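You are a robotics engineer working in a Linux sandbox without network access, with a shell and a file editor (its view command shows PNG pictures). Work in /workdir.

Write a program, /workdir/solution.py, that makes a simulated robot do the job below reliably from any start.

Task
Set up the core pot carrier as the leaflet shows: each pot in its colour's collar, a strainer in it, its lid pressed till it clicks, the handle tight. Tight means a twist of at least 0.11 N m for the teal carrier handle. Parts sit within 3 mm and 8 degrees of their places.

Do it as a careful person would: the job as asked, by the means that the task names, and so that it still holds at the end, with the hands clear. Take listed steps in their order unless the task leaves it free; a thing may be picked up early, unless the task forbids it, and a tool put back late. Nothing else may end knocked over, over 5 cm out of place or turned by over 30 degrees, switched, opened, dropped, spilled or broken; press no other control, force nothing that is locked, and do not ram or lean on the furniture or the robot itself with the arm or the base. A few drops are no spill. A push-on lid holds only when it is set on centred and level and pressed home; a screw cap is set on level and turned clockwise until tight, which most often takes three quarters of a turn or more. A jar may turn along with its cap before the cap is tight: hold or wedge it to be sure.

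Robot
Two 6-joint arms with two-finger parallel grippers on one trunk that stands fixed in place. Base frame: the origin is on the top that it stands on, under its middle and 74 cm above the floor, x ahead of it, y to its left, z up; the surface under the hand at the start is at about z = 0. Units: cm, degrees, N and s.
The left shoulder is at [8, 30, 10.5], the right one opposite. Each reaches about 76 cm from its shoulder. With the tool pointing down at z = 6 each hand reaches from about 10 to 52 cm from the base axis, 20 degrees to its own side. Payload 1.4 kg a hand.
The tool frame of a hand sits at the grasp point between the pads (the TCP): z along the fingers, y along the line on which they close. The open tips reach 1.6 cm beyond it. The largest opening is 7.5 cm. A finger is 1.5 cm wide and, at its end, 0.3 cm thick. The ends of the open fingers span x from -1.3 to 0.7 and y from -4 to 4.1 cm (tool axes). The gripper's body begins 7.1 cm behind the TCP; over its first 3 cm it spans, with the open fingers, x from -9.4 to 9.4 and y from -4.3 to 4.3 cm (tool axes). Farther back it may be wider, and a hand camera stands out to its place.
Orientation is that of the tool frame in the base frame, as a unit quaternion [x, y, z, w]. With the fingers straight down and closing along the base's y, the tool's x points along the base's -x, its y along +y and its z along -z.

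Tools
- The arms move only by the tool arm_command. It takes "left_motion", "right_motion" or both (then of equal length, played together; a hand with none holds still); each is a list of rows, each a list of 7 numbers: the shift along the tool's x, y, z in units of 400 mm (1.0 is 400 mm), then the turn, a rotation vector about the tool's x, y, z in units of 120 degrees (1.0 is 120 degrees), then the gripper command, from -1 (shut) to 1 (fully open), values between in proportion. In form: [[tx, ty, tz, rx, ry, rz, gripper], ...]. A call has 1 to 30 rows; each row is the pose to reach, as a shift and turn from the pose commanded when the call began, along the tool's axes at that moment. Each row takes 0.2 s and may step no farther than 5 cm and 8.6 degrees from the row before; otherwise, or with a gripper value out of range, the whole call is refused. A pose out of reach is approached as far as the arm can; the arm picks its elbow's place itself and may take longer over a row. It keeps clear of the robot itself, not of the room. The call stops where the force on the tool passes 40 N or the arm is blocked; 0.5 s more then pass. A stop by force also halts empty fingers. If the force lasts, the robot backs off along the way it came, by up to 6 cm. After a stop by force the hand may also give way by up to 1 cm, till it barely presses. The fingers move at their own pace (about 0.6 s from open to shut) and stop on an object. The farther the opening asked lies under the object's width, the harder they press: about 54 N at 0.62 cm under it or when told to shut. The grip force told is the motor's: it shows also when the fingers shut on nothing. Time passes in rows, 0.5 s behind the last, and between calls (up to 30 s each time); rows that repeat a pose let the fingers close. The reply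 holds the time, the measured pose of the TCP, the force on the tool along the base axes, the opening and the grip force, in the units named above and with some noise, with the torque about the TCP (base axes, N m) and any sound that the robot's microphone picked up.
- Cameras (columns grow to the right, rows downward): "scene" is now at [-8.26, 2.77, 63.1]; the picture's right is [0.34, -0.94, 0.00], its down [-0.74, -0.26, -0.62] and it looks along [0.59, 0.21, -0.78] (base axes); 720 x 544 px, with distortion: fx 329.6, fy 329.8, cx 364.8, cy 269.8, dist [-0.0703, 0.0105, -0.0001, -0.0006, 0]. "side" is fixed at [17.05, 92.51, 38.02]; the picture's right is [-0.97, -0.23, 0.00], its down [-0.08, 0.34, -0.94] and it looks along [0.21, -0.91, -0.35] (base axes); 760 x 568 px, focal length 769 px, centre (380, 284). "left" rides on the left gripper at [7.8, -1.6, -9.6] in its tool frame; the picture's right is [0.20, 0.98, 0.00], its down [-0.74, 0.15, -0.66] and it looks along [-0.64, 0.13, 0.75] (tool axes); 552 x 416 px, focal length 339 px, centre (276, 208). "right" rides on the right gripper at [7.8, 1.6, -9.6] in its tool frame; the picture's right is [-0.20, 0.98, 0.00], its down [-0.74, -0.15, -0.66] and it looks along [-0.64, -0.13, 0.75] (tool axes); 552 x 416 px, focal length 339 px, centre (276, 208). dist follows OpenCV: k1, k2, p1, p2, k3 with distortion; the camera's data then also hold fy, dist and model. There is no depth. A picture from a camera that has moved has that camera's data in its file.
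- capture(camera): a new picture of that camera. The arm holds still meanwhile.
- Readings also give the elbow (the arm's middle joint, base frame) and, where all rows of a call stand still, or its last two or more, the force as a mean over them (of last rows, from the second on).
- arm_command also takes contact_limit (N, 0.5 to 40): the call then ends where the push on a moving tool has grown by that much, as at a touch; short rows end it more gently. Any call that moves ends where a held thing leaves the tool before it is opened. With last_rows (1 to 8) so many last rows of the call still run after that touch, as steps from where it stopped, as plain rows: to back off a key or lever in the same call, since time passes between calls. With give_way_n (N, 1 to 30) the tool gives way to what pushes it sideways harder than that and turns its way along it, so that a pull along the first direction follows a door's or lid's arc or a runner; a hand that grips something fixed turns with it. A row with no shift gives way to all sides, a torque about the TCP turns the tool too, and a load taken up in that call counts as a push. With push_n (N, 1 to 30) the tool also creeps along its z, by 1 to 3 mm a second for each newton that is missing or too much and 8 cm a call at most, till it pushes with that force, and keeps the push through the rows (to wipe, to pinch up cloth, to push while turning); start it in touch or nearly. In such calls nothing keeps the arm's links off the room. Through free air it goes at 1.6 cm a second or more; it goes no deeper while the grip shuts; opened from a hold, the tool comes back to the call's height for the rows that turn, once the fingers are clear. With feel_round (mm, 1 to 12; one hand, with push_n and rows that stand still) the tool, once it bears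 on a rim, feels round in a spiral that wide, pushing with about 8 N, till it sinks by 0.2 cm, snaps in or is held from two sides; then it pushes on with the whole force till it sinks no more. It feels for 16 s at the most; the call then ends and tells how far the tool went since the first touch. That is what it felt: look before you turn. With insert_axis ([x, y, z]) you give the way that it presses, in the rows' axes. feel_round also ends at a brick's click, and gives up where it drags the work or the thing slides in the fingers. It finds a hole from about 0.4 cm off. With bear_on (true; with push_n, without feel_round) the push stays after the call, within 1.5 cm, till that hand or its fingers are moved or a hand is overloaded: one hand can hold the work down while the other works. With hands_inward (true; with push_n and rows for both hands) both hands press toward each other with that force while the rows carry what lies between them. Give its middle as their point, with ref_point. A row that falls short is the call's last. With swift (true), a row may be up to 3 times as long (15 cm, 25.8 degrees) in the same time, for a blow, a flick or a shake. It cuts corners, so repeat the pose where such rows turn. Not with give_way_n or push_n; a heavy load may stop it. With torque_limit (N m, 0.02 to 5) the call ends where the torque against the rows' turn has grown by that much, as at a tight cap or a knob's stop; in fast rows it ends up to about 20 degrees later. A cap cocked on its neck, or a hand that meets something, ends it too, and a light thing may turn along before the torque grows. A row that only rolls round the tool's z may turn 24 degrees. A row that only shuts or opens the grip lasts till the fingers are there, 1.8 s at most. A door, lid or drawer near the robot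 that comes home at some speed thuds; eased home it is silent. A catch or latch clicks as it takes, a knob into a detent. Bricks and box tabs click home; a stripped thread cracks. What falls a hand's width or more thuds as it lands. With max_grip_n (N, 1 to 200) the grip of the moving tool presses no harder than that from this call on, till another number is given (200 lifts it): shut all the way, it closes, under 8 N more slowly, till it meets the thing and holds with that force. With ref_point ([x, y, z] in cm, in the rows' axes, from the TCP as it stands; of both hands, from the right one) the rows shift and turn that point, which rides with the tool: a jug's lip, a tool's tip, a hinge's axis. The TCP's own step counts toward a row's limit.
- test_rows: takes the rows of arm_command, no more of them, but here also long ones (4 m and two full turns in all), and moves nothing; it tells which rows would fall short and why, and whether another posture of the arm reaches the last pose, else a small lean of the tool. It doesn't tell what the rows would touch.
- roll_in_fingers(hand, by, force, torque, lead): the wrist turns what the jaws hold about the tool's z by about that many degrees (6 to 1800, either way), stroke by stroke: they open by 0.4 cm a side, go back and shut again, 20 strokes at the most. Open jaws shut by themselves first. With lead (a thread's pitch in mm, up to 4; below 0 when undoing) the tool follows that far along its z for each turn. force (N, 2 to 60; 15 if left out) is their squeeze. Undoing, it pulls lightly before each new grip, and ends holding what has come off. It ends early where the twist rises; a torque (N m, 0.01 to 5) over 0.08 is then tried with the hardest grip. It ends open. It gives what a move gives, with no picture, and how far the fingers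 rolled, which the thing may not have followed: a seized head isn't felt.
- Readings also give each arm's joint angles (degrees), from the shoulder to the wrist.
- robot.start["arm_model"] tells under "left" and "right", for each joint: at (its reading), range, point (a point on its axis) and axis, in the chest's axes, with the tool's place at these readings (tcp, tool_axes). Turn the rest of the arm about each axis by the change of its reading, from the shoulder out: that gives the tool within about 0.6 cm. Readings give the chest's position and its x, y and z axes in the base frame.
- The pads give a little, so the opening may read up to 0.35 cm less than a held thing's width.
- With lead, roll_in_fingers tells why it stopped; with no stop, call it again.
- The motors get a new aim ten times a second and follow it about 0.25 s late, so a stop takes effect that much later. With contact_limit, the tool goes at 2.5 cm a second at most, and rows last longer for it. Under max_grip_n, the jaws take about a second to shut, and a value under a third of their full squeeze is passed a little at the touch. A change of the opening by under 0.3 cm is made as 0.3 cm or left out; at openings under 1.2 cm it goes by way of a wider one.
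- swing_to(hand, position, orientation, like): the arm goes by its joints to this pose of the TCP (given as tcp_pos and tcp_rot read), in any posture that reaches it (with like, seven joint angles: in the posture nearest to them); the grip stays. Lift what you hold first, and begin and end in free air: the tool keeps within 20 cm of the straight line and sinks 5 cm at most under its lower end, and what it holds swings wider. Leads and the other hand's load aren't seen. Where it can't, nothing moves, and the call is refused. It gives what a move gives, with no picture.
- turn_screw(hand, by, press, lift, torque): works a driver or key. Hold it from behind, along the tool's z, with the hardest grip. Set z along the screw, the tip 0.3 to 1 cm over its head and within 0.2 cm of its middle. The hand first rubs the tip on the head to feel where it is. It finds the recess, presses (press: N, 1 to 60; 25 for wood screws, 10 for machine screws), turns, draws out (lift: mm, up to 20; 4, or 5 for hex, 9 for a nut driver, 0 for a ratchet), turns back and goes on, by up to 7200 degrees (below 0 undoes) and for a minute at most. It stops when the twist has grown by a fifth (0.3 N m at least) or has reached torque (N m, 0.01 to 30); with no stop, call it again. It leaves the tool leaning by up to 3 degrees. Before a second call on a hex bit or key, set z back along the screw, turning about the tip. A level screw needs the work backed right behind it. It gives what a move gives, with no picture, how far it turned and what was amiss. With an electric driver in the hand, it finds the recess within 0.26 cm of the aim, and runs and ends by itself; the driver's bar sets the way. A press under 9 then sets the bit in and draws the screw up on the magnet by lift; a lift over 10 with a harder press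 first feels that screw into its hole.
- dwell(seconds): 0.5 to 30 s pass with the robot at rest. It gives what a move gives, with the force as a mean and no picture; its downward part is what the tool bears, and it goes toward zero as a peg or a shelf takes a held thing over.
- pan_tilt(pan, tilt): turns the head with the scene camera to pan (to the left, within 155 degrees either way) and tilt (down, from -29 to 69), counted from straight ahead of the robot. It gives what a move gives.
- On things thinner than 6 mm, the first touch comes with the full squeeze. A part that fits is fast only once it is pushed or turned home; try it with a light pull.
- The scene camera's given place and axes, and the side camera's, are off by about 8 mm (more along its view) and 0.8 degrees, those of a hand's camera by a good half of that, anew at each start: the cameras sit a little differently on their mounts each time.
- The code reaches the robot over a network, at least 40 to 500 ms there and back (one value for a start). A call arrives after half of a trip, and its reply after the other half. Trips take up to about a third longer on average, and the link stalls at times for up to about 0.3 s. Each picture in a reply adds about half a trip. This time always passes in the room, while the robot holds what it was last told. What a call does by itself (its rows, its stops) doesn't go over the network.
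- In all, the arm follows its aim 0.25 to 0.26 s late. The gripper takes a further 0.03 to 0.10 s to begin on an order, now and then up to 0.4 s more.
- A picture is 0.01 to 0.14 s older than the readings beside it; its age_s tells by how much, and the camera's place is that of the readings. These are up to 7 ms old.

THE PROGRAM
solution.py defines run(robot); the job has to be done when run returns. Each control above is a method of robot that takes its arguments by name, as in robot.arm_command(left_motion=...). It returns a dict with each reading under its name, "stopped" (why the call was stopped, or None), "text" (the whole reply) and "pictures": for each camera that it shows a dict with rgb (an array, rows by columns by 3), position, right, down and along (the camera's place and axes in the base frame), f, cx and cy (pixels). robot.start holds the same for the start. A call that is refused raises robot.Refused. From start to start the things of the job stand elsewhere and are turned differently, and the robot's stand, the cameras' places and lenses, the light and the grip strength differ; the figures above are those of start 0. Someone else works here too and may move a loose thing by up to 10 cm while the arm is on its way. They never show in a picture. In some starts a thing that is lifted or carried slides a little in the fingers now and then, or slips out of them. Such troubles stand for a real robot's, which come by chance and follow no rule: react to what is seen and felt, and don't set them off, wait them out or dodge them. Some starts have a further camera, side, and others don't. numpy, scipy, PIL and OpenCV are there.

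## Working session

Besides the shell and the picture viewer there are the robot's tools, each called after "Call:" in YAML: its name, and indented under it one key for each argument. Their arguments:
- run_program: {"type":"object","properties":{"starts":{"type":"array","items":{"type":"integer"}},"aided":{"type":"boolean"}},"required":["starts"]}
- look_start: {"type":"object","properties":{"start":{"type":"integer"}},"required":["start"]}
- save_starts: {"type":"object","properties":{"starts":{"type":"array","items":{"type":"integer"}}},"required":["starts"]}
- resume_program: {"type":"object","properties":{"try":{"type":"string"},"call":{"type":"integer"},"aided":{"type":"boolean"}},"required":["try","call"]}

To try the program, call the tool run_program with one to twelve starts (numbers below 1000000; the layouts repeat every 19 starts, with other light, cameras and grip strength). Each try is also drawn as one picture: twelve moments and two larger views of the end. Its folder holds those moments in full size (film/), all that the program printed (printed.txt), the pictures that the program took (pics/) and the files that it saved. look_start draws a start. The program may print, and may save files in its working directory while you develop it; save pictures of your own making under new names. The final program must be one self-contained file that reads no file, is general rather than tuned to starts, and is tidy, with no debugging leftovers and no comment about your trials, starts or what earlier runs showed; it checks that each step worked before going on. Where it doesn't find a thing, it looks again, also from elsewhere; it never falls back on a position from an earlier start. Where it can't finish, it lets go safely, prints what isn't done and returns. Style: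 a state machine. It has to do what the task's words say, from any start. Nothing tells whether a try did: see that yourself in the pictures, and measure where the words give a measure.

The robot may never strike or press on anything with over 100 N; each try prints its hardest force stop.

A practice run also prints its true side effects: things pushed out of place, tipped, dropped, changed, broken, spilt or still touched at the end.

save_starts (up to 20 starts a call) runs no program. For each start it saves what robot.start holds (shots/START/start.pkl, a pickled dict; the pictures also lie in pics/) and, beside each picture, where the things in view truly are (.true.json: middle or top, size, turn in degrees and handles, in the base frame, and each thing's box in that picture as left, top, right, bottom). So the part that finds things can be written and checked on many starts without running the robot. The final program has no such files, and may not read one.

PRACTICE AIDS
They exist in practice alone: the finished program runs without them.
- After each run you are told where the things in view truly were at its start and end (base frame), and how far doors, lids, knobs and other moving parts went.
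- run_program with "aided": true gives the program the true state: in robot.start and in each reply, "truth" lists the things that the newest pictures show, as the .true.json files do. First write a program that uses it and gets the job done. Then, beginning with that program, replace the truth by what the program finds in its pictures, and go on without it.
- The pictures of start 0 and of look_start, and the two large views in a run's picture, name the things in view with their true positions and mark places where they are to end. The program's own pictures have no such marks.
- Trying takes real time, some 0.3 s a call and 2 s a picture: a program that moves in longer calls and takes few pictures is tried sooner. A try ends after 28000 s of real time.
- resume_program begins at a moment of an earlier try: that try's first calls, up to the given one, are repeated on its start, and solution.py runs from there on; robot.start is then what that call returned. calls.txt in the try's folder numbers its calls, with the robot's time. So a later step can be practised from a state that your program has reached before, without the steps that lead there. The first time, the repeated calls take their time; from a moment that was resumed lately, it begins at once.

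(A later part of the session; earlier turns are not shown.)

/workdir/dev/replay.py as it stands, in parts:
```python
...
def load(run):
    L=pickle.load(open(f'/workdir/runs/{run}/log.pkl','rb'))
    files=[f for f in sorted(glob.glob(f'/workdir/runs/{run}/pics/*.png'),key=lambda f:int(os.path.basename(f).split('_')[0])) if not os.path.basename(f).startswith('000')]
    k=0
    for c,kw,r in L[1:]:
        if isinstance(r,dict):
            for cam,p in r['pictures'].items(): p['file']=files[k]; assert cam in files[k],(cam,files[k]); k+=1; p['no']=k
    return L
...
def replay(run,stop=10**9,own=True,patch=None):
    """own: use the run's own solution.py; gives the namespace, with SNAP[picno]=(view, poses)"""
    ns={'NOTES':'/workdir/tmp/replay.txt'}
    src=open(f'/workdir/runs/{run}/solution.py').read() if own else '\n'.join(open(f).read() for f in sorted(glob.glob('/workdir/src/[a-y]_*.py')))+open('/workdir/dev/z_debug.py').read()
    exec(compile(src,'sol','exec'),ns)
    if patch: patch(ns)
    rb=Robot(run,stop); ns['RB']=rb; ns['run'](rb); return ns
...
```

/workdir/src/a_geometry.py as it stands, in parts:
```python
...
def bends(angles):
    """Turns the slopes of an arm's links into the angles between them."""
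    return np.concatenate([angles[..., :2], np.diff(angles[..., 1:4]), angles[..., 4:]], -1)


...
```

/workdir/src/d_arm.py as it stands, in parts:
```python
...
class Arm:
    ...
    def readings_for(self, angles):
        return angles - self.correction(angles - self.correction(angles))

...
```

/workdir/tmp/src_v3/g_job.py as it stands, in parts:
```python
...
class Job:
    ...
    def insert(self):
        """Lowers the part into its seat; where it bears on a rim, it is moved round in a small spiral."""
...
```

View /workdir/start0/pics/000_scene.png

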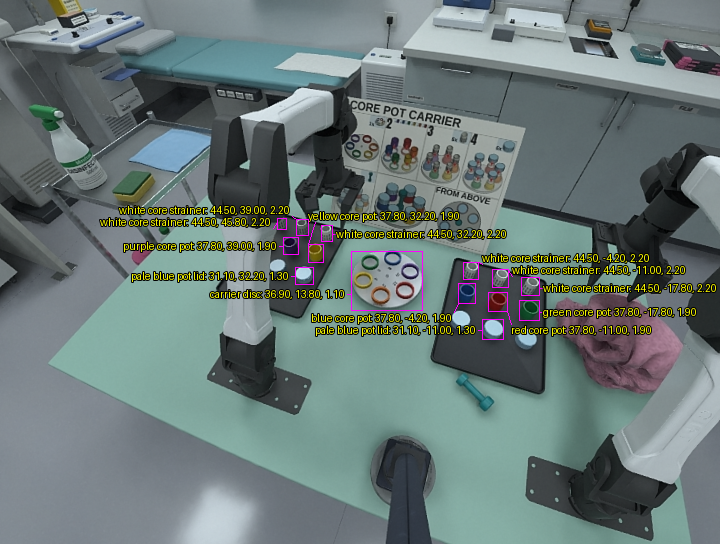

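```bash
cd /workdir && ls runs | tail -30; grep -l "RECOVER" runs/*/notes.txt; for f in $(grep -l "RECOVER" runs/*/notes.txt); do echo == $f; grep -B7 -A1 "^RECOVER" $f | cut -c1-230 | head -24; done; cat dev/brief.sh; cat dev/p5.py | head -80
```

```text
004_start6
004_start8
005_start0
006_start1
007_start1
008_start0
008_start1
009_start1
010_start1
010_start2
010_start3
010_start4
011_start0
011_start4
011_start8
011_start9
012_start9
013_start9
014_start9
015_start0
015_start13
015_start2
015_start8
016_start0
016_start2
017_start0
017_start2
017_start8
018_start0
018_start2
runs/015_start0/notes.txt
runs/015_start13/notes.txt
runs/015_start8/notes.txt
runs/016_start0/notes.txt
runs/017_start0/notes.txt
runs/017_start2/notes.txt
== runs/015_start0/notes.txt
CHOOSE t694 handle
APPROACH t694 handle right -> [17.8  4.8  0. ] cost 3.6 take [ 67. -31. 107. 150.   4.   7.] lean 30 leave [ 43.  30. 125. 192. -59.  76.]
  #497 t697.8 arm r n6 [ 14.71 -11.18   6.71] F [-2.1 -1.  -2.2] Tz -0.04 w 4.44 g 0.0   
  #498 pic 185 right
      ok  handle sup 0.86/125 chi 9 step [-0.05 -0.54  0.08] [-0.3  0.6 -0.2] at [18.11 -5.34  1.91] tilt 90.2
GRASP t698 handle
  #499 t699.8 arm r n5 [ 14.57 -11.48   3.05] F [ 1.   1.  -2.4] Tz 0.03 w 4.44 g 0.0   right hand out of reach, approached as far as the arm can: row 4 (row 4: the arm would meet the robot's body; short by 0.3 cm and 0.0 degrees)
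RECOVER t700 handle
  #500 t701.4 arm r n4 [ 14.61 -11.53   5.84] F [-0.2  0.5 -1. ] Tz -0.03 w 4.44 g 0.1   
== runs/015_start13/notes.txt
  #65 t119.5 arm r n5 [ 50.78 -18.8    3.24] F [-0.6  0.4  0.6] Tz -0.03 w 4.98 g 0.0   
  #66 pic 25 right
      ok  blue pot sup 0.84/140 chi 3 step [ 0.08  0.12 -0.1 ] [-0.  -0.4  0.1] at [ 51.35 -18.61   0.37] tilt 0.0
  #67 t123.1 arm r n2 [ 50.85 -18.86   3.17] F [ 0.3 -0.1 -0.1] Tz 0.0 w 3.08 g 9.9   
  #68 t124.9 arm r n4 [ 50.77 -18.86   6.97] F [ 2.8 -0.3  0.9] Tz 0.07 w 3.11 g 0.0   
CARRY t125 blue pot
  #69 t126.1 arm r n9 [ 50.77 -18.92   7.29] F [-6.2 -0.2 -2.5] Tz -0.13 w 1.18 g 0.1 stopped in row 1 (right hand): the held thing left the tool; the commanded pose is now the measured one  stopped in row 1 (right hand): the held
RECOVER t126 blue pot
  #70 t127.9 arm r n4 [ 50.72 -18.82  10.31] F [-6.5 -1.  -2.9] Tz 0.0 w 0.0 g 0.0   
== runs/015_start8/notes.txt
  #177 t215.9 arm r n5 [ 41.17 -51.46   4.39] F [-0.2  0.4  0.6] Tz 0.02 w 4.37 g 0.0   
  #178 pic 73 right
      ok  strainer sup 0.77/144 chi 5 step [ 0.13  0.08 -0.1 ] [-0.6 -0.2  0.2] at [ 41.63 -51.61   0.37] tilt 0.0
  #179 t218.5 arm r n2 [ 41.15 -51.55   4.29] F [ 0.8 -0.5  0.5] Tz 0.02 w 2.51 g 11.9   
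  #180 t219.9 arm r n4 [ 41.16 -51.56   8.12] F [ 0.5 -0.3 -0.3] Tz -0.01 w 2.51 g 11.6   
CARRY t220 strainer
  #181 t222.7 arm r n10 [ 34.54 -35.59  12.11] F [-0.3 -1.2  0.2] Tz 0.0 w 0.0 g 14.6 stopped in row 6 (right hand): the held thing left the tool; the commanded pose is now the measured one  stopped in row 6 (right hand): the held
RECOVER t223 strainer
  #182 t224.1 arm r n4 [ 34.57 -35.59  15.04] F [-1.1  1.  -0.8] Tz -0.02 w 0.0 g 14.8   
== runs/016_start0/notes.txt
CARRY t538 lid
  #430 t539.3 arm l n2 [34.1   9.12  9.35] F [-0.9  0.9 -0.3] Tz 0.0 w 4.01 g 14.6   
  #431 pic 169 left
      ok  disc sup 0.96/357 chi 0 step [ 0.01 -0.02 -0.02] [-0. -0. -0.] at [37.07 13.82 -0.01] tilt 0.0
      BAD red pot sup 0.33/79 chi 3 step [-0.13  0.07  0.22] [-0.9 -0.2 -0. ] at [34.52  8.79  1.35] tilt 0.9 loc [5.64 0.02 1.36]
      BAD lid sup 0.35/49 chi 0 step [-0.09  0.05  0.11] [-0.2 -0.4 -0. ] at [34.52  8.78  7.32] tilt 0.2 loc [-0.02  0.    2.12] miss [ 0.01 -0.  ]
  #432 t541.7 arm l n5 [26.97 17.59 15.02] F [-1.1 -0.3 -1.1] Tz -0.03 w 2.83 g 0.1 stopped in row 5 (left hand): the held thing left the tool; the commanded pose is now the measured one  stopped in row 5 (left hand): the held thi
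RECOVER t542 lid
  #433 t543.2 arm l n4 [27.01 17.65 18.02] F [ 1.2 -0.9  1.3] Tz 0.0 w 0.17 g 0.1   
== runs/017_start0/notes.txt
      ok  disc sup 0.93/325 chi 0 step [ 0.02  0.04 -0.01] [ 0.  -0.1  0. ] at [37.13 13.78 -0.01] tilt 0.0
      BAD red pot sup 0.00/0 chi 0 step [0. 0. 0.] [0. 0. 0.] at [34.56  8.75  1.34] tilt 0.8 loc [ 5.65 -0.    1.36]
      ok  red lid sup 0.86/54 chi 5 step [-0.16 -0.32  0.62] [ -7.4 -23.3  -0. ] at [34.43  8.41  4.37] tilt 24.4 loc [6.01 0.04 4.39]
TRIAL     nudge 0.5 F [0.3 0.  7.9] at [0.02 0.02 1.17] -> True 0.86 mid [34.09  8.52  5.17] tilt 24.4 to 162 [([34.4, 8.8, 2.8], 0), ([33.8, 8.4, 5.1], 33)] pic 124
  #334 t423.8 arm l n7 [33.72  8.81  6.65] F [0.5 0.5 1.1] Tz -0.01 w 4.56 g 0.1   
  #335 t426.3 arm l n2 [33.48  8.52  7.03] F [-0.8  0.3  3.6] Tz -0.06 w 2.81 g 8.3   
  #336 t428.8 arm l n3 [33.43  8.43  9.66] F [ 0.7 -0.3 -0.1] Tz 0.0 w 0.0 g 41.3 stopped in row 3 (left hand): the held thing left the tool; the commanded pose is now the measured one  stopped in row 3 (left hand): the held thing
RECOVER t429 lid
  #337 t430.3 arm l n4 [33.35  8.49 12.69] F [-4.   3.7 -4.1] Tz 0.0 w 0.0 g 41.7   
== runs/017_start2/notes.txt
      BAD red pot sup 0.00/1 chi 0 step [0. 0. 0.] [0. 0. 0.] at [29.35 -3.36  1.35] tilt 0.6 loc [5.63 0.08 1.36]
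      BAD red lid sup 0.40/62 chi 5 step [-0.4  -0.43 -0.87] [  0.6 -10.8  -0. ] at [29.35 -3.36  3.82] tilt 0.0 loc [5.63 0.08 3.82]
      BAD red lid sup 0.23/79 chi 0 step [-0.04  0.    0.05] [ 0.1 -0.1  0. ] at [29.35 -3.36  3.82] tilt 0.0 loc [5.63 0.08 3.82]
TRIAL 0.50 -0.13 0.15 miss [-0.1   0.14  0.48] tilt 0.1 F -0.3 -> False 0.23 mid [29.35 -3.36  4.69] tilt 0.0 to 108 [] pic 106
  #272 t291.6 arm r n6 [29.07 -3.74  6.18] F [ 0.3 -0.6  0.9] Tz 0.02 w 4.49 g 0.0   
  #273 t294.9 arm r n2 [29.14 -3.83  5.81] F [1.  0.3 0.3] Tz 0.0 w 0.0 g 0.0   
  #274 t296.1 arm r n3 [29.08 -3.88  7.88] F [ 0.3  0.  -0.7] Tz -0.02 w 0.0 g 0.1   
RECOVER t296 lid
  #275 t297.5 arm r n4 [29.15 -3.92 11.25] F [-0.5  0.7 -0.6] Tz 0.0 w 0.0 g 0.1   
#!/bin/bash
# states in brief
grep -E "^[A-Z]|REFUSED|cpu|snap|click|thud|crack|stop|Error" $1/notes.txt | awk '{ if ($1 ~ /^(GRASP|CARRY|ALIGN|INSERT|RELEASE|CHECK|SEIZE|SCREW|REGRIP|CALIBRATE|PRESS)$/) printf "%s ", tolower(substr($1,1,3)); else if ($1=="CHOOSE") printf ""; else if ($0 ~ /snap/) printf "SNAP%s ", $1; else if ($1=="APPROACH") {sub(/ take .*/,""); printf "\n%s | ", $0} else printf "%s | ", substr($0,1,'${2:-125}') }' | sed 's/\(scr reg sei \)\+/strokes /g; s/APPROACH //'; echo
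STEPS[:]=[('pot','red'),('strainer','red'),('lid','red')]
_choose=Job.choose
def _ch(self):
    # only the red pot
    for p in self.bench.parts:
        if p.kind=='pot' and p.colour!='red': p.stuck=50
    return _choose(self)
Job.choose=_ch
_insert=Job.insert
TR=[(-0.12,0,0),(-0.12,0.15,0),(-0.12,-0.15,0),(-0.12,0,0.15),(-0.12,0,-0.15),(-0.12,0.25,0.15),(-0.12,-0.25,-0.15),(-0.12,0,0)]+[(0.5,0.2*np.cos(a),0.2*np.sin(a)) for a in np.arange(14)*2.3]
NUD=[0]
def _see(self,tag):
    part,arm,b=self.part,self.move.arm,self.bench
    local=upright(at_height(self.disc.pose().inverse()(self.seat_of('lid','red',0)),SEAT['lid']+0.1))
    part.put(self.disc,local,spread((0.06,0.06,0.15),1))
    v=b.look(arm.camera); self.watch_carrier(v,'red'); ok=b.recover(v,part,spread((0.4,0.4,0.5),(15,15,1)),guesses=part.cocked())
    tr=[(t['centre'],t['tilt']) for t in _S['truth'] if ('lid' in t['name'] or 'red' in t['name']) and span(t['centre'],part.pose().p)<2]
    say('TRIAL',tag,'->',ok,'%.2f'%_S['fit'].support,'mid',part.middle(),'tilt %.1f to %.0f'%(part.tilt,bearing(part.pose().axis)),tr,'pic',_S['pic'])
def _ins_(self):
    part,arm,b=self.part,self.move.arm,self.bench
    if part.kind!='lid': return _insert(self)
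    if not TR: return None
    h,dx,dy=TR.pop(0)
    g=self.over_seat(POT_RIM+h); x=unit(at_height(g.R[:,0],0)); y=unit(at_height(g.R[:,1],0))
    arm.glide(g.shifted(dx*x+dy*y),0.4)
    self.watch(); m=part.pose().p-self.seat_of('lid','red',POT_RIM); m=np.array([m@x,m@y,m[2]]); t0=part.tilt; F=arm.force[2]
    R0=self.move.leave.part.R
    local=upright(at_height(self.disc.pose().inverse()(self.seat_of('lid','red',0)),SEAT['lid']+0.1))
    part.berth='red'; b.refill(); self.let_go(2*part.radius+0.7,self.disc,local,spread((0.06,0.06,0.3),2))
    arm.rise(3.5); _see(self,'%.2f %.2f %.2f miss %s tilt %.1f F %.1f'%(h,dx,dy,m,t0,F))
    for k in range(3):
        if part.tilt<8: break
        off=(0.9,0.0,0.5)[NUD[0]%3]; NUD[0]+=1
        top=Pose(R0,self.seat_of('lid','red',5.65)-off*heading(bearing(part.pose().axis)))@hold(0,12)
        arm.glide(top.shifted(2.2*UP),1.0,opening=0.0,rest=3); arm.glide(top,0.25); F=arm.force.copy(); z=arm.hand.p-top.p
        arm.rise(3.5); arm.jaws(4.6); self.jostle(2); _see(self,'    nudge %.1f F %s at %s'%(off,F,z))
    frame=Pose(R0,part.middle()-part.height/2*UP)
    arm.glide(frame@grip_on(part,0,12,False),1.0); arm.jaws(0,max_grip_n=14)
    b.belief.attach(part,arm); part.berth=None; b.refill()
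    slope = np.degrees(np.arctan2(part.local.axis[0], part.local.axis[2]))
    part.local = Pose(about(1, slope), part.local.p * (1, 0, 1))
    b.belief.loosen(part.slot, spread(0.02, (0.3, 0.7, 0.3)), (1, 0, 1, 0, 1, 0)); arm.held=part
    arm.rise(2.2); self.jostle(); self.watch(); self.move.tries=0
    return self.align
Job.insert=_ins_
```

```bash
cd /workdir && cat dev/replay.py | head -50; grep -n "ALIGN" runs/018_start2/notes.txt | head -12 | tr '\n' ' '; awk '/^ALIGN.*handle/{c++} c==2||c==3' runs/018_start2/notes.txt | grep -E "arm|handle|TRIAL|ALIGN" | cut -c1-200 | sed 's/step.*at/at/' | head -40
```

```text
# replays a recorded run through the present code; hooks: fn(job, view, picno)
from lib import *
import lib, glob, os
class End(BaseException): pass
def load(run):
    L=pickle.load(open(f'/workdir/runs/{run}/log.pkl','rb'))
    files=[f for f in sorted(glob.glob(f'/workdir/runs/{run}/pics/*.png'),key=lambda f:int(os.path.basename(f).split('_')[0])) if not os.path.basename(f).startswith('000')]
    k=0
    for c,kw,r in L[1:]:
        if isinstance(r,dict):
            for cam,p in r['pictures'].items(): p['file']=files[k]; assert cam in files[k],(cam,files[k]); k+=1; p['no']=k
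    return L
def rgb(p): return cv2.imread(p['file'])[...,::-1].copy()
class Robot:
    class Refused(Exception): pass
    def __init__(s,run,stop=10**9): s.L=load(run); s.start=s.L[0][2]; s.k=0; s.stop=stop
    def __getattr__(s,name):
        def f(**kw):
            s.k+=1
            if s.k>=len(s.L) or s.k>s.stop: raise End('log end')
            c,k0,r=s.L[s.k]
            if c!=name or k0.get('camera')!=kw.get('camera') or (('left_motion' in k0)!=('left_motion' in kw)): raise End('diverged at %d: %s vs %s'%(s.k,c,name))
            if isinstance(r,str): raise s.Refused(r)
            r=dict(r); r['pictures']={c:dict(p,rgb=rgb(p)) for c,p in r['pictures'].items()}; s.last=r
            return r
        return f
def replay(run,stop=10**9,own=True,patch=None):
    """own: use the run's own solution.py; gives the namespace, with SNAP[picno]=(view, poses)"""
    ns={'NOTES':'/workdir/tmp/replay.txt'}
    src=open(f'/workdir/runs/{run}/solution.py').read() if own else '\n'.join(open(f).read() for f in sorted(glob.glob('/workdir/src/[a-y]_*.py')))+open('/workdir/dev/z_debug.py').read()
    exec(compile(src,'sol','exec'),ns)
    if patch: patch(ns)
    rb=Robot(run,stop); ns['RB']=rb; ns['run'](rb); return ns
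def snapshots(run):
    """state of the belief just before the call after each picture"""
    out=[]
    def patch(ns):
        old=ns['Link'].call; look=ns['Bench'].look; cur={}
        def lk(self,camera,*a,**k):
            v=look(self,camera,*a,**k); cur.update(b=self,cam=camera,p=ns['RB'].L[ns['RB'].k][2]['pictures'][camera.name],truth=ns['RB'].last.get('truth')); return v
        def call(self,control,**kw):
            if cur:
                b=cur['b']; P=lambda q:(q.R,q.p); arm=cur['cam'].parent
                out.append(dict(pic=cur['p'],truth=cur['truth'],cam=P(cur['cam'].pose()),name=cur['cam'].name,gains=cur['cam'].balance.gains,arms=[(a.true,a.opening,a.angles) for a in b.arms],
                  things=[(t.kind,t.colour,t.berth,'held' if t.parent in b.arms else 'seated' if t.parent else 'loose',P(t.pose())) for t in b.parts+[b.disc] if t.known])); cur.clear()
            return old(self,control,**kw)
        ns['Link'].call=call; ns['Bench'].look=lk
    replay(run,patch=patch); pickle.dump(out,open(f'/workdir/runs/{run}/snap.pkl','wb')); return out
if __name__=='__main__':
    import sys
113:ALIGN t80 handle 143:ALIGN t90 handle 173:ALIGN t99 handle 203:ALIGN t108 handle 233:ALIGN t118 handle 263:ALIGN t127 handle 289:ALIGN t135 handle 319:ALIGN t145 handle 349:ALIGN t154 handle 379:ALIGN t164 handle 409:ALIGN t173 handle 439:ALIGN t182 handle ALIGN t90 handle
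  #62 t91.1 arm r n2 [33.31 -7.82 10.43] F [ 0.4  0.2 -0.3] Tz -0.02 w 2.5 g 33.0   
      ok  handle sup 0.98/96 chi 0 at [33.08 -7.84  3.19] tilt 0.2 loc [-0.19 -0.06  7.23] miss [-0.05 -0.14]
  #64 t92.3 arm r n2 [33.21 -7.9   9.6 ] F [ 0.2  0.7 -0.5] Tz 0.0 w 2.5 g 33.0   
      ok  handle sup 0.97/96 chi 0 at [32.96 -7.93  2.34] tilt 0.2 loc [-0.19 -0.06  7.24] miss [-0.18 -0.23]
  #66 t93.5 arm r n2 [33.28 -7.91  9.69] F [-0.7 -0.7 -2.1] Tz 0.02 w 2.5 g 32.5   
      ok  handle sup 0.97/96 chi 0 at [32.99 -7.9   2.44] tilt 0.1 loc [-0.2  -0.07  7.25] miss [-0.14 -0.2 ]
  #68 t94.7 arm r n2 [33.3  -7.89  9.7 ] F [-1.  -1.  -0.3] Tz 0.02 w 2.5 g 32.4   
      ok  handle sup 0.97/96 chi 0 at [33.   -7.89  2.43] tilt 0.1 loc [-0.2  -0.07  7.26] miss [-0.13 -0.18]
  #70 t95.9 arm r n2 [33.34 -7.94  9.71] F [-0.7 -0.4 -1.4] Tz 0.01 w 2.5 g 32.1   
      ok  handle sup 0.97/96 chi 0 at [33.02 -7.89  2.43] tilt 0.1 loc [-0.21 -0.07  7.27] miss [-0.11 -0.18]
  #72 t97.5 arm r n4 [33.26 -7.91  9.33] F [0.9 1.5 4.3] Tz -0.03 w 2.5 g 32.2   
      ok  handle sup 0.98/96 chi 0 at [33.   -7.88  2.04] tilt 0.0 loc [-0.23 -0.07  7.27] miss [-0.16 -0.2 ]
TRIAL 0.1 0 before [-0.11 -0.18  2.43] z 2.06 after [-0.16 -0.2   2.04] step [-0.06  0.09 -0.14] F [0.9 1.5 4.3] disc moved [0.04 0.02] tilt 0.0 pic 29
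  #74 t99.1 arm r n4 [33.42 -7.82 10.47] F [-0.7 -0.7  0.2] Tz -0.01 w 2.5 g 32.2   
      ok  handle sup 0.97/96 chi 0 at [33.19 -7.79  3.2 ] tilt 0.3 loc [-0.23 -0.07  7.27] miss [ 0.07 -0.08]
ALIGN t99 handle
  #76 t100.2 arm r n2 [33.23 -7.86 10.57] F [ 0.1 -0.9 -1.2] Tz 0.01 w 2.5 g 32.6   
      ok  handle sup 0.98/96 chi 0 at [33.04 -7.87  3.28] tilt 0.2 loc [-0.23 -0.07  7.27] miss [-0.05 -0.18]
  #78 t101.5 arm r n2 [33.24 -7.9   9.77] F [1.5 1.8 0.6] Tz -0.01 w 2.5 g 32.8   
      ok  handle sup 0.97/96 chi 0 at [32.93 -7.91  2.47] tilt 0.2 loc [-0.23 -0.07  7.28] miss [-0.17 -0.23]
  #80 t102.6 arm r n2 [33.31 -7.9   9.8 ] F [-1.7 -1.2 -0.6] Tz -0.01 w 2.5 g 32.8   
      ok  handle sup 0.98/96 chi 0 at [32.98 -7.82  2.51] tilt 0.1 loc [-0.24 -0.07  7.3 ] miss [-0.12 -0.13]
  #82 t103.8 arm r n2 [33.31 -7.81  9.82] F [ 0.  -0.3 -0.7] Tz 0.0 w 2.5 g 32.3   
      ok  handle sup 0.98/96 chi 0 at [33.06 -7.8   2.5 ] tilt 0.3 loc [-0.25 -0.07  7.3 ] miss [-0.04 -0.12]
  #84 t105.1 arm r n2 [33.18 -7.72  9.85] F [-1.   0.3  0.1] Tz 0.05 w 2.5 g 32.4   
      ok  handle sup 0.99/95 chi 0 at [32.95 -7.68  2.51] tilt 0.2 loc [-0.26 -0.07  7.31] miss [-0.15 -0.01]
  #86 t106.7 arm r n4 [33.35 -7.81  9.29] F [1.1 2.  5. ] Tz -0.01 w 2.46 g 31.0   
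      ok  handle sup 0.98/95 chi 4 at [33.11 -7.76  1.91] tilt 0.5 loc [-0.28 -0.05  7.36] miss [0.04 0.01]
TRIAL 0.1 90 before [-0.15 -0.01  2.51] z 1.97 after [0.04 0.01 1.91] step [-0.1   0.06 -0.18] F [1.1 2.  5. ] disc moved [-0.03 -0.09] tilt 0.5 pic 36
  #88 t108.4 arm r n4 [33.27 -7.65 10.6 ] F [-0.4  0.  -1.2] Tz 0.05 w 2.46 g 31.1   
      ok  handle sup 0.96/95 chi 2 at [33.04 -7.6   3.21] tilt 0.4 loc [-0.3  -0.04  7.39] miss [0.43 0.33]
```

```bash
cd /workdir && cat > dev/t27.py <<'E'
import sys; sys.path.insert(0,'/workdir/dev')
from replay import *
def go(run):
    rows=[]
    def patch(ns):
        old=ns['Arm'].pass_through; bends=ns['bends']
        def pt(self,points,rest,**o):
            wanted,leads=self.readings_for(points),[np.zeros(6)]
            for ch in bends(np.diff(np.vstack([self.angles,wanted]),axis=0)): leads.append(np.clip(leads[-1]+2*ch,-self.DRAG,self.DRAG))
            a0=self.angles.copy(); known=self.command_known
            old(self,points,rest,**o)
            rows.append(np.r_[self.sign,known,rest,len(points),self.pressed is not None,bends(wanted[-1]-a0),leads[-1],bends(self.angles-wanted[-1]),self.force,self.hand.p])
        ns['Arm'].pass_through=pt
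    replay(run,patch=patch); np.save(f'/workdir/tmp/track_{run}.npy',np.array(rows))
go(sys.argv[1])
E
cd dev; (python t27.py 018_start2; python t27.py 015_start8; python t27.py 015_start13) >/dev/null 2>&1 & (python t27.py 018_start0; python t27.py 015_start2 ; python t27.py 017_start8) > /dev/null 2>&1; wait
cat > t28.py <<'E'
import numpy as np,glob
np.set_printoptions(precision=2,suppress=True,linewidth=200)
D=np.array([0.14, 0.30, 0.25, 0.23, 0.27, 0.21])
for f in sorted(glob.glob('/workdir/tmp/track_*.npy')):
    A=np.load(f)
    for s in (1,-1):
        B=A[(A[:,0]==s)&(A[:,1]==1)&(A[:,2]>0)&(A[:,4]==0)&(A[:,25]<3)]
        if len(B)<15: continue
        ch,lead,miss=B[:,5:11],B[:,11:17],B[:,17:23]
        out=[];sd=[];mean=[]
        for j in range(6):
            m=abs(ch[:,j])>0.6
            X=np.c_[lead[m,j]/D[j],np.ones(m.sum())]; c=np.linalg.lstsq(X,miss[m,j],rcond=None)[0]; out.append(c[0]); mean.append(c[1]); sd.append(np.std(miss[m,j]-X@c))
        print(f[-16:],s,len(B),'over',np.array(out),'mean',np.array(mean),'sd',np.array(sd))
E
python t28.py
```

```text
_015_start13.npy -1 57 over [ 0.08 -0.02 -0.   -0.09 -0.02 -0.07] mean [ 0.   -0.03  0.05 -0.02  0.01 -0.  ] sd [0.13 0.23 0.39 0.27 0.16 0.2 ]
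k_015_start2.npy 1 53 over [-0.1  -0.08 -0.02 -0.05  0.08  0.08] mean [-0.1   0.03  0.02 -0.   -0.11 -0.07] sd [0.26 0.32 0.43 0.32 0.18 0.28]
k_015_start2.npy -1 130 over [ 0.03 -0.04 -0.03 -0.03  0.05  0.05] mean [ 0.02  0.03  0.02 -0.01 -0.01  0.05] sd [0.17 0.32 0.41 0.33 0.1  0.17]
k_015_start8.npy -1 291 over [ 0.02  0.02 -0.05 -0.08 -0.02 -0.06] mean [-0.08 -0.01  0.04 -0.03  0.   -0.07] sd [0.24 0.21 0.21 0.22 0.22 0.29]
k_017_start8.npy -1 233 over [ 0.03  0.1  -0.01 -0.03  0.02  0.02] mean [ 0.03 -0.03  0.01 -0.02 -0.03 -0.01] sd [0.24 0.19 0.15 0.19 0.24 0.32]
k_018_start0.npy 1 146 over [ 0.02 -0.04 -0.01 -0.07  0.09  0.11] mean [-0.02  0.03 -0.04  0.03  0.04 -0.02] sd [0.13 0.21 0.28 0.25 0.2  0.17]
k_018_start2.npy -1 152 over [-0.02 -0.01  0.01 -0.06 -0.06 -0.09] mean [ 0.1  -0.09  0.09 -0.09  0.03  0.14] sd [0.12 0.22 0.26 0.25 0.09 0.18]
```

```bash
cd /workdir/dev && cat > t29.py <<'E'
import numpy as np,glob
np.set_printoptions(precision=2,suppress=True,linewidth=200)
S={k:[] for k in('short after any','short after short','medium after medium','long')}
for f in sorted(glob.glob('/workdir/tmp/track_*.npy')):
    A=np.load(f); ok=(A[:,1]==1)&(A[:,2]>0)&(A[:,4]==0)&(A[:,25]<3)
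    d=np.r_[9,np.linalg.norm(np.diff(A[:,26:29],axis=0),axis=1)]
    for k in range(2,len(A)):
        if ok[k] and ok[k-1] and A[k,0]==A[k-1,0]:
            key='short after short' if d[k]<.4 and d[k-1]<.4 else 'short after any' if d[k]<.4 else 'medium after medium' if d[k]<5 and d[k-1]<7 else 'long'
            S[key].append((A[k-1,17:23],A[k,17:23]))
for k,v in S.items():
    v=np.array(v); a,b=v[:,0],v[:,1]
    print(k,len(v),'slope',(a*b).sum(0)/(a*a).sum(0),'sd before',a.std(0),'after',b.std(0))
E
python t29.py
```

```text
short after any 125 slope [0.18 0.12 0.1  0.21 0.14 0.06] sd before [0.14 0.17 0.22 0.2  0.19 0.17] after [0.14 0.16 0.2  0.17 0.13 0.19]
short after short 96 slope [ 0.01  0.33  0.29  0.2  -0.25 -0.14] sd before [0.12 0.16 0.21 0.16 0.1  0.17] after [0.11 0.18 0.21 0.13 0.11 0.17]
medium after medium 503 slope [-0.1  -0.06 -0.05 -0.13 -0.18 -0.06] sd before [0.18 0.23 0.26 0.24 0.16 0.19] after [0.17 0.22 0.26 0.24 0.15 0.18]
long 247 slope [ 0.05  0.12  0.11  0.05 -0.06 -0.11] sd before [0.21 0.27 0.33 0.29 0.16 0.25] after [0.22 0.23 0.28 0.27 0.16 0.25]
```

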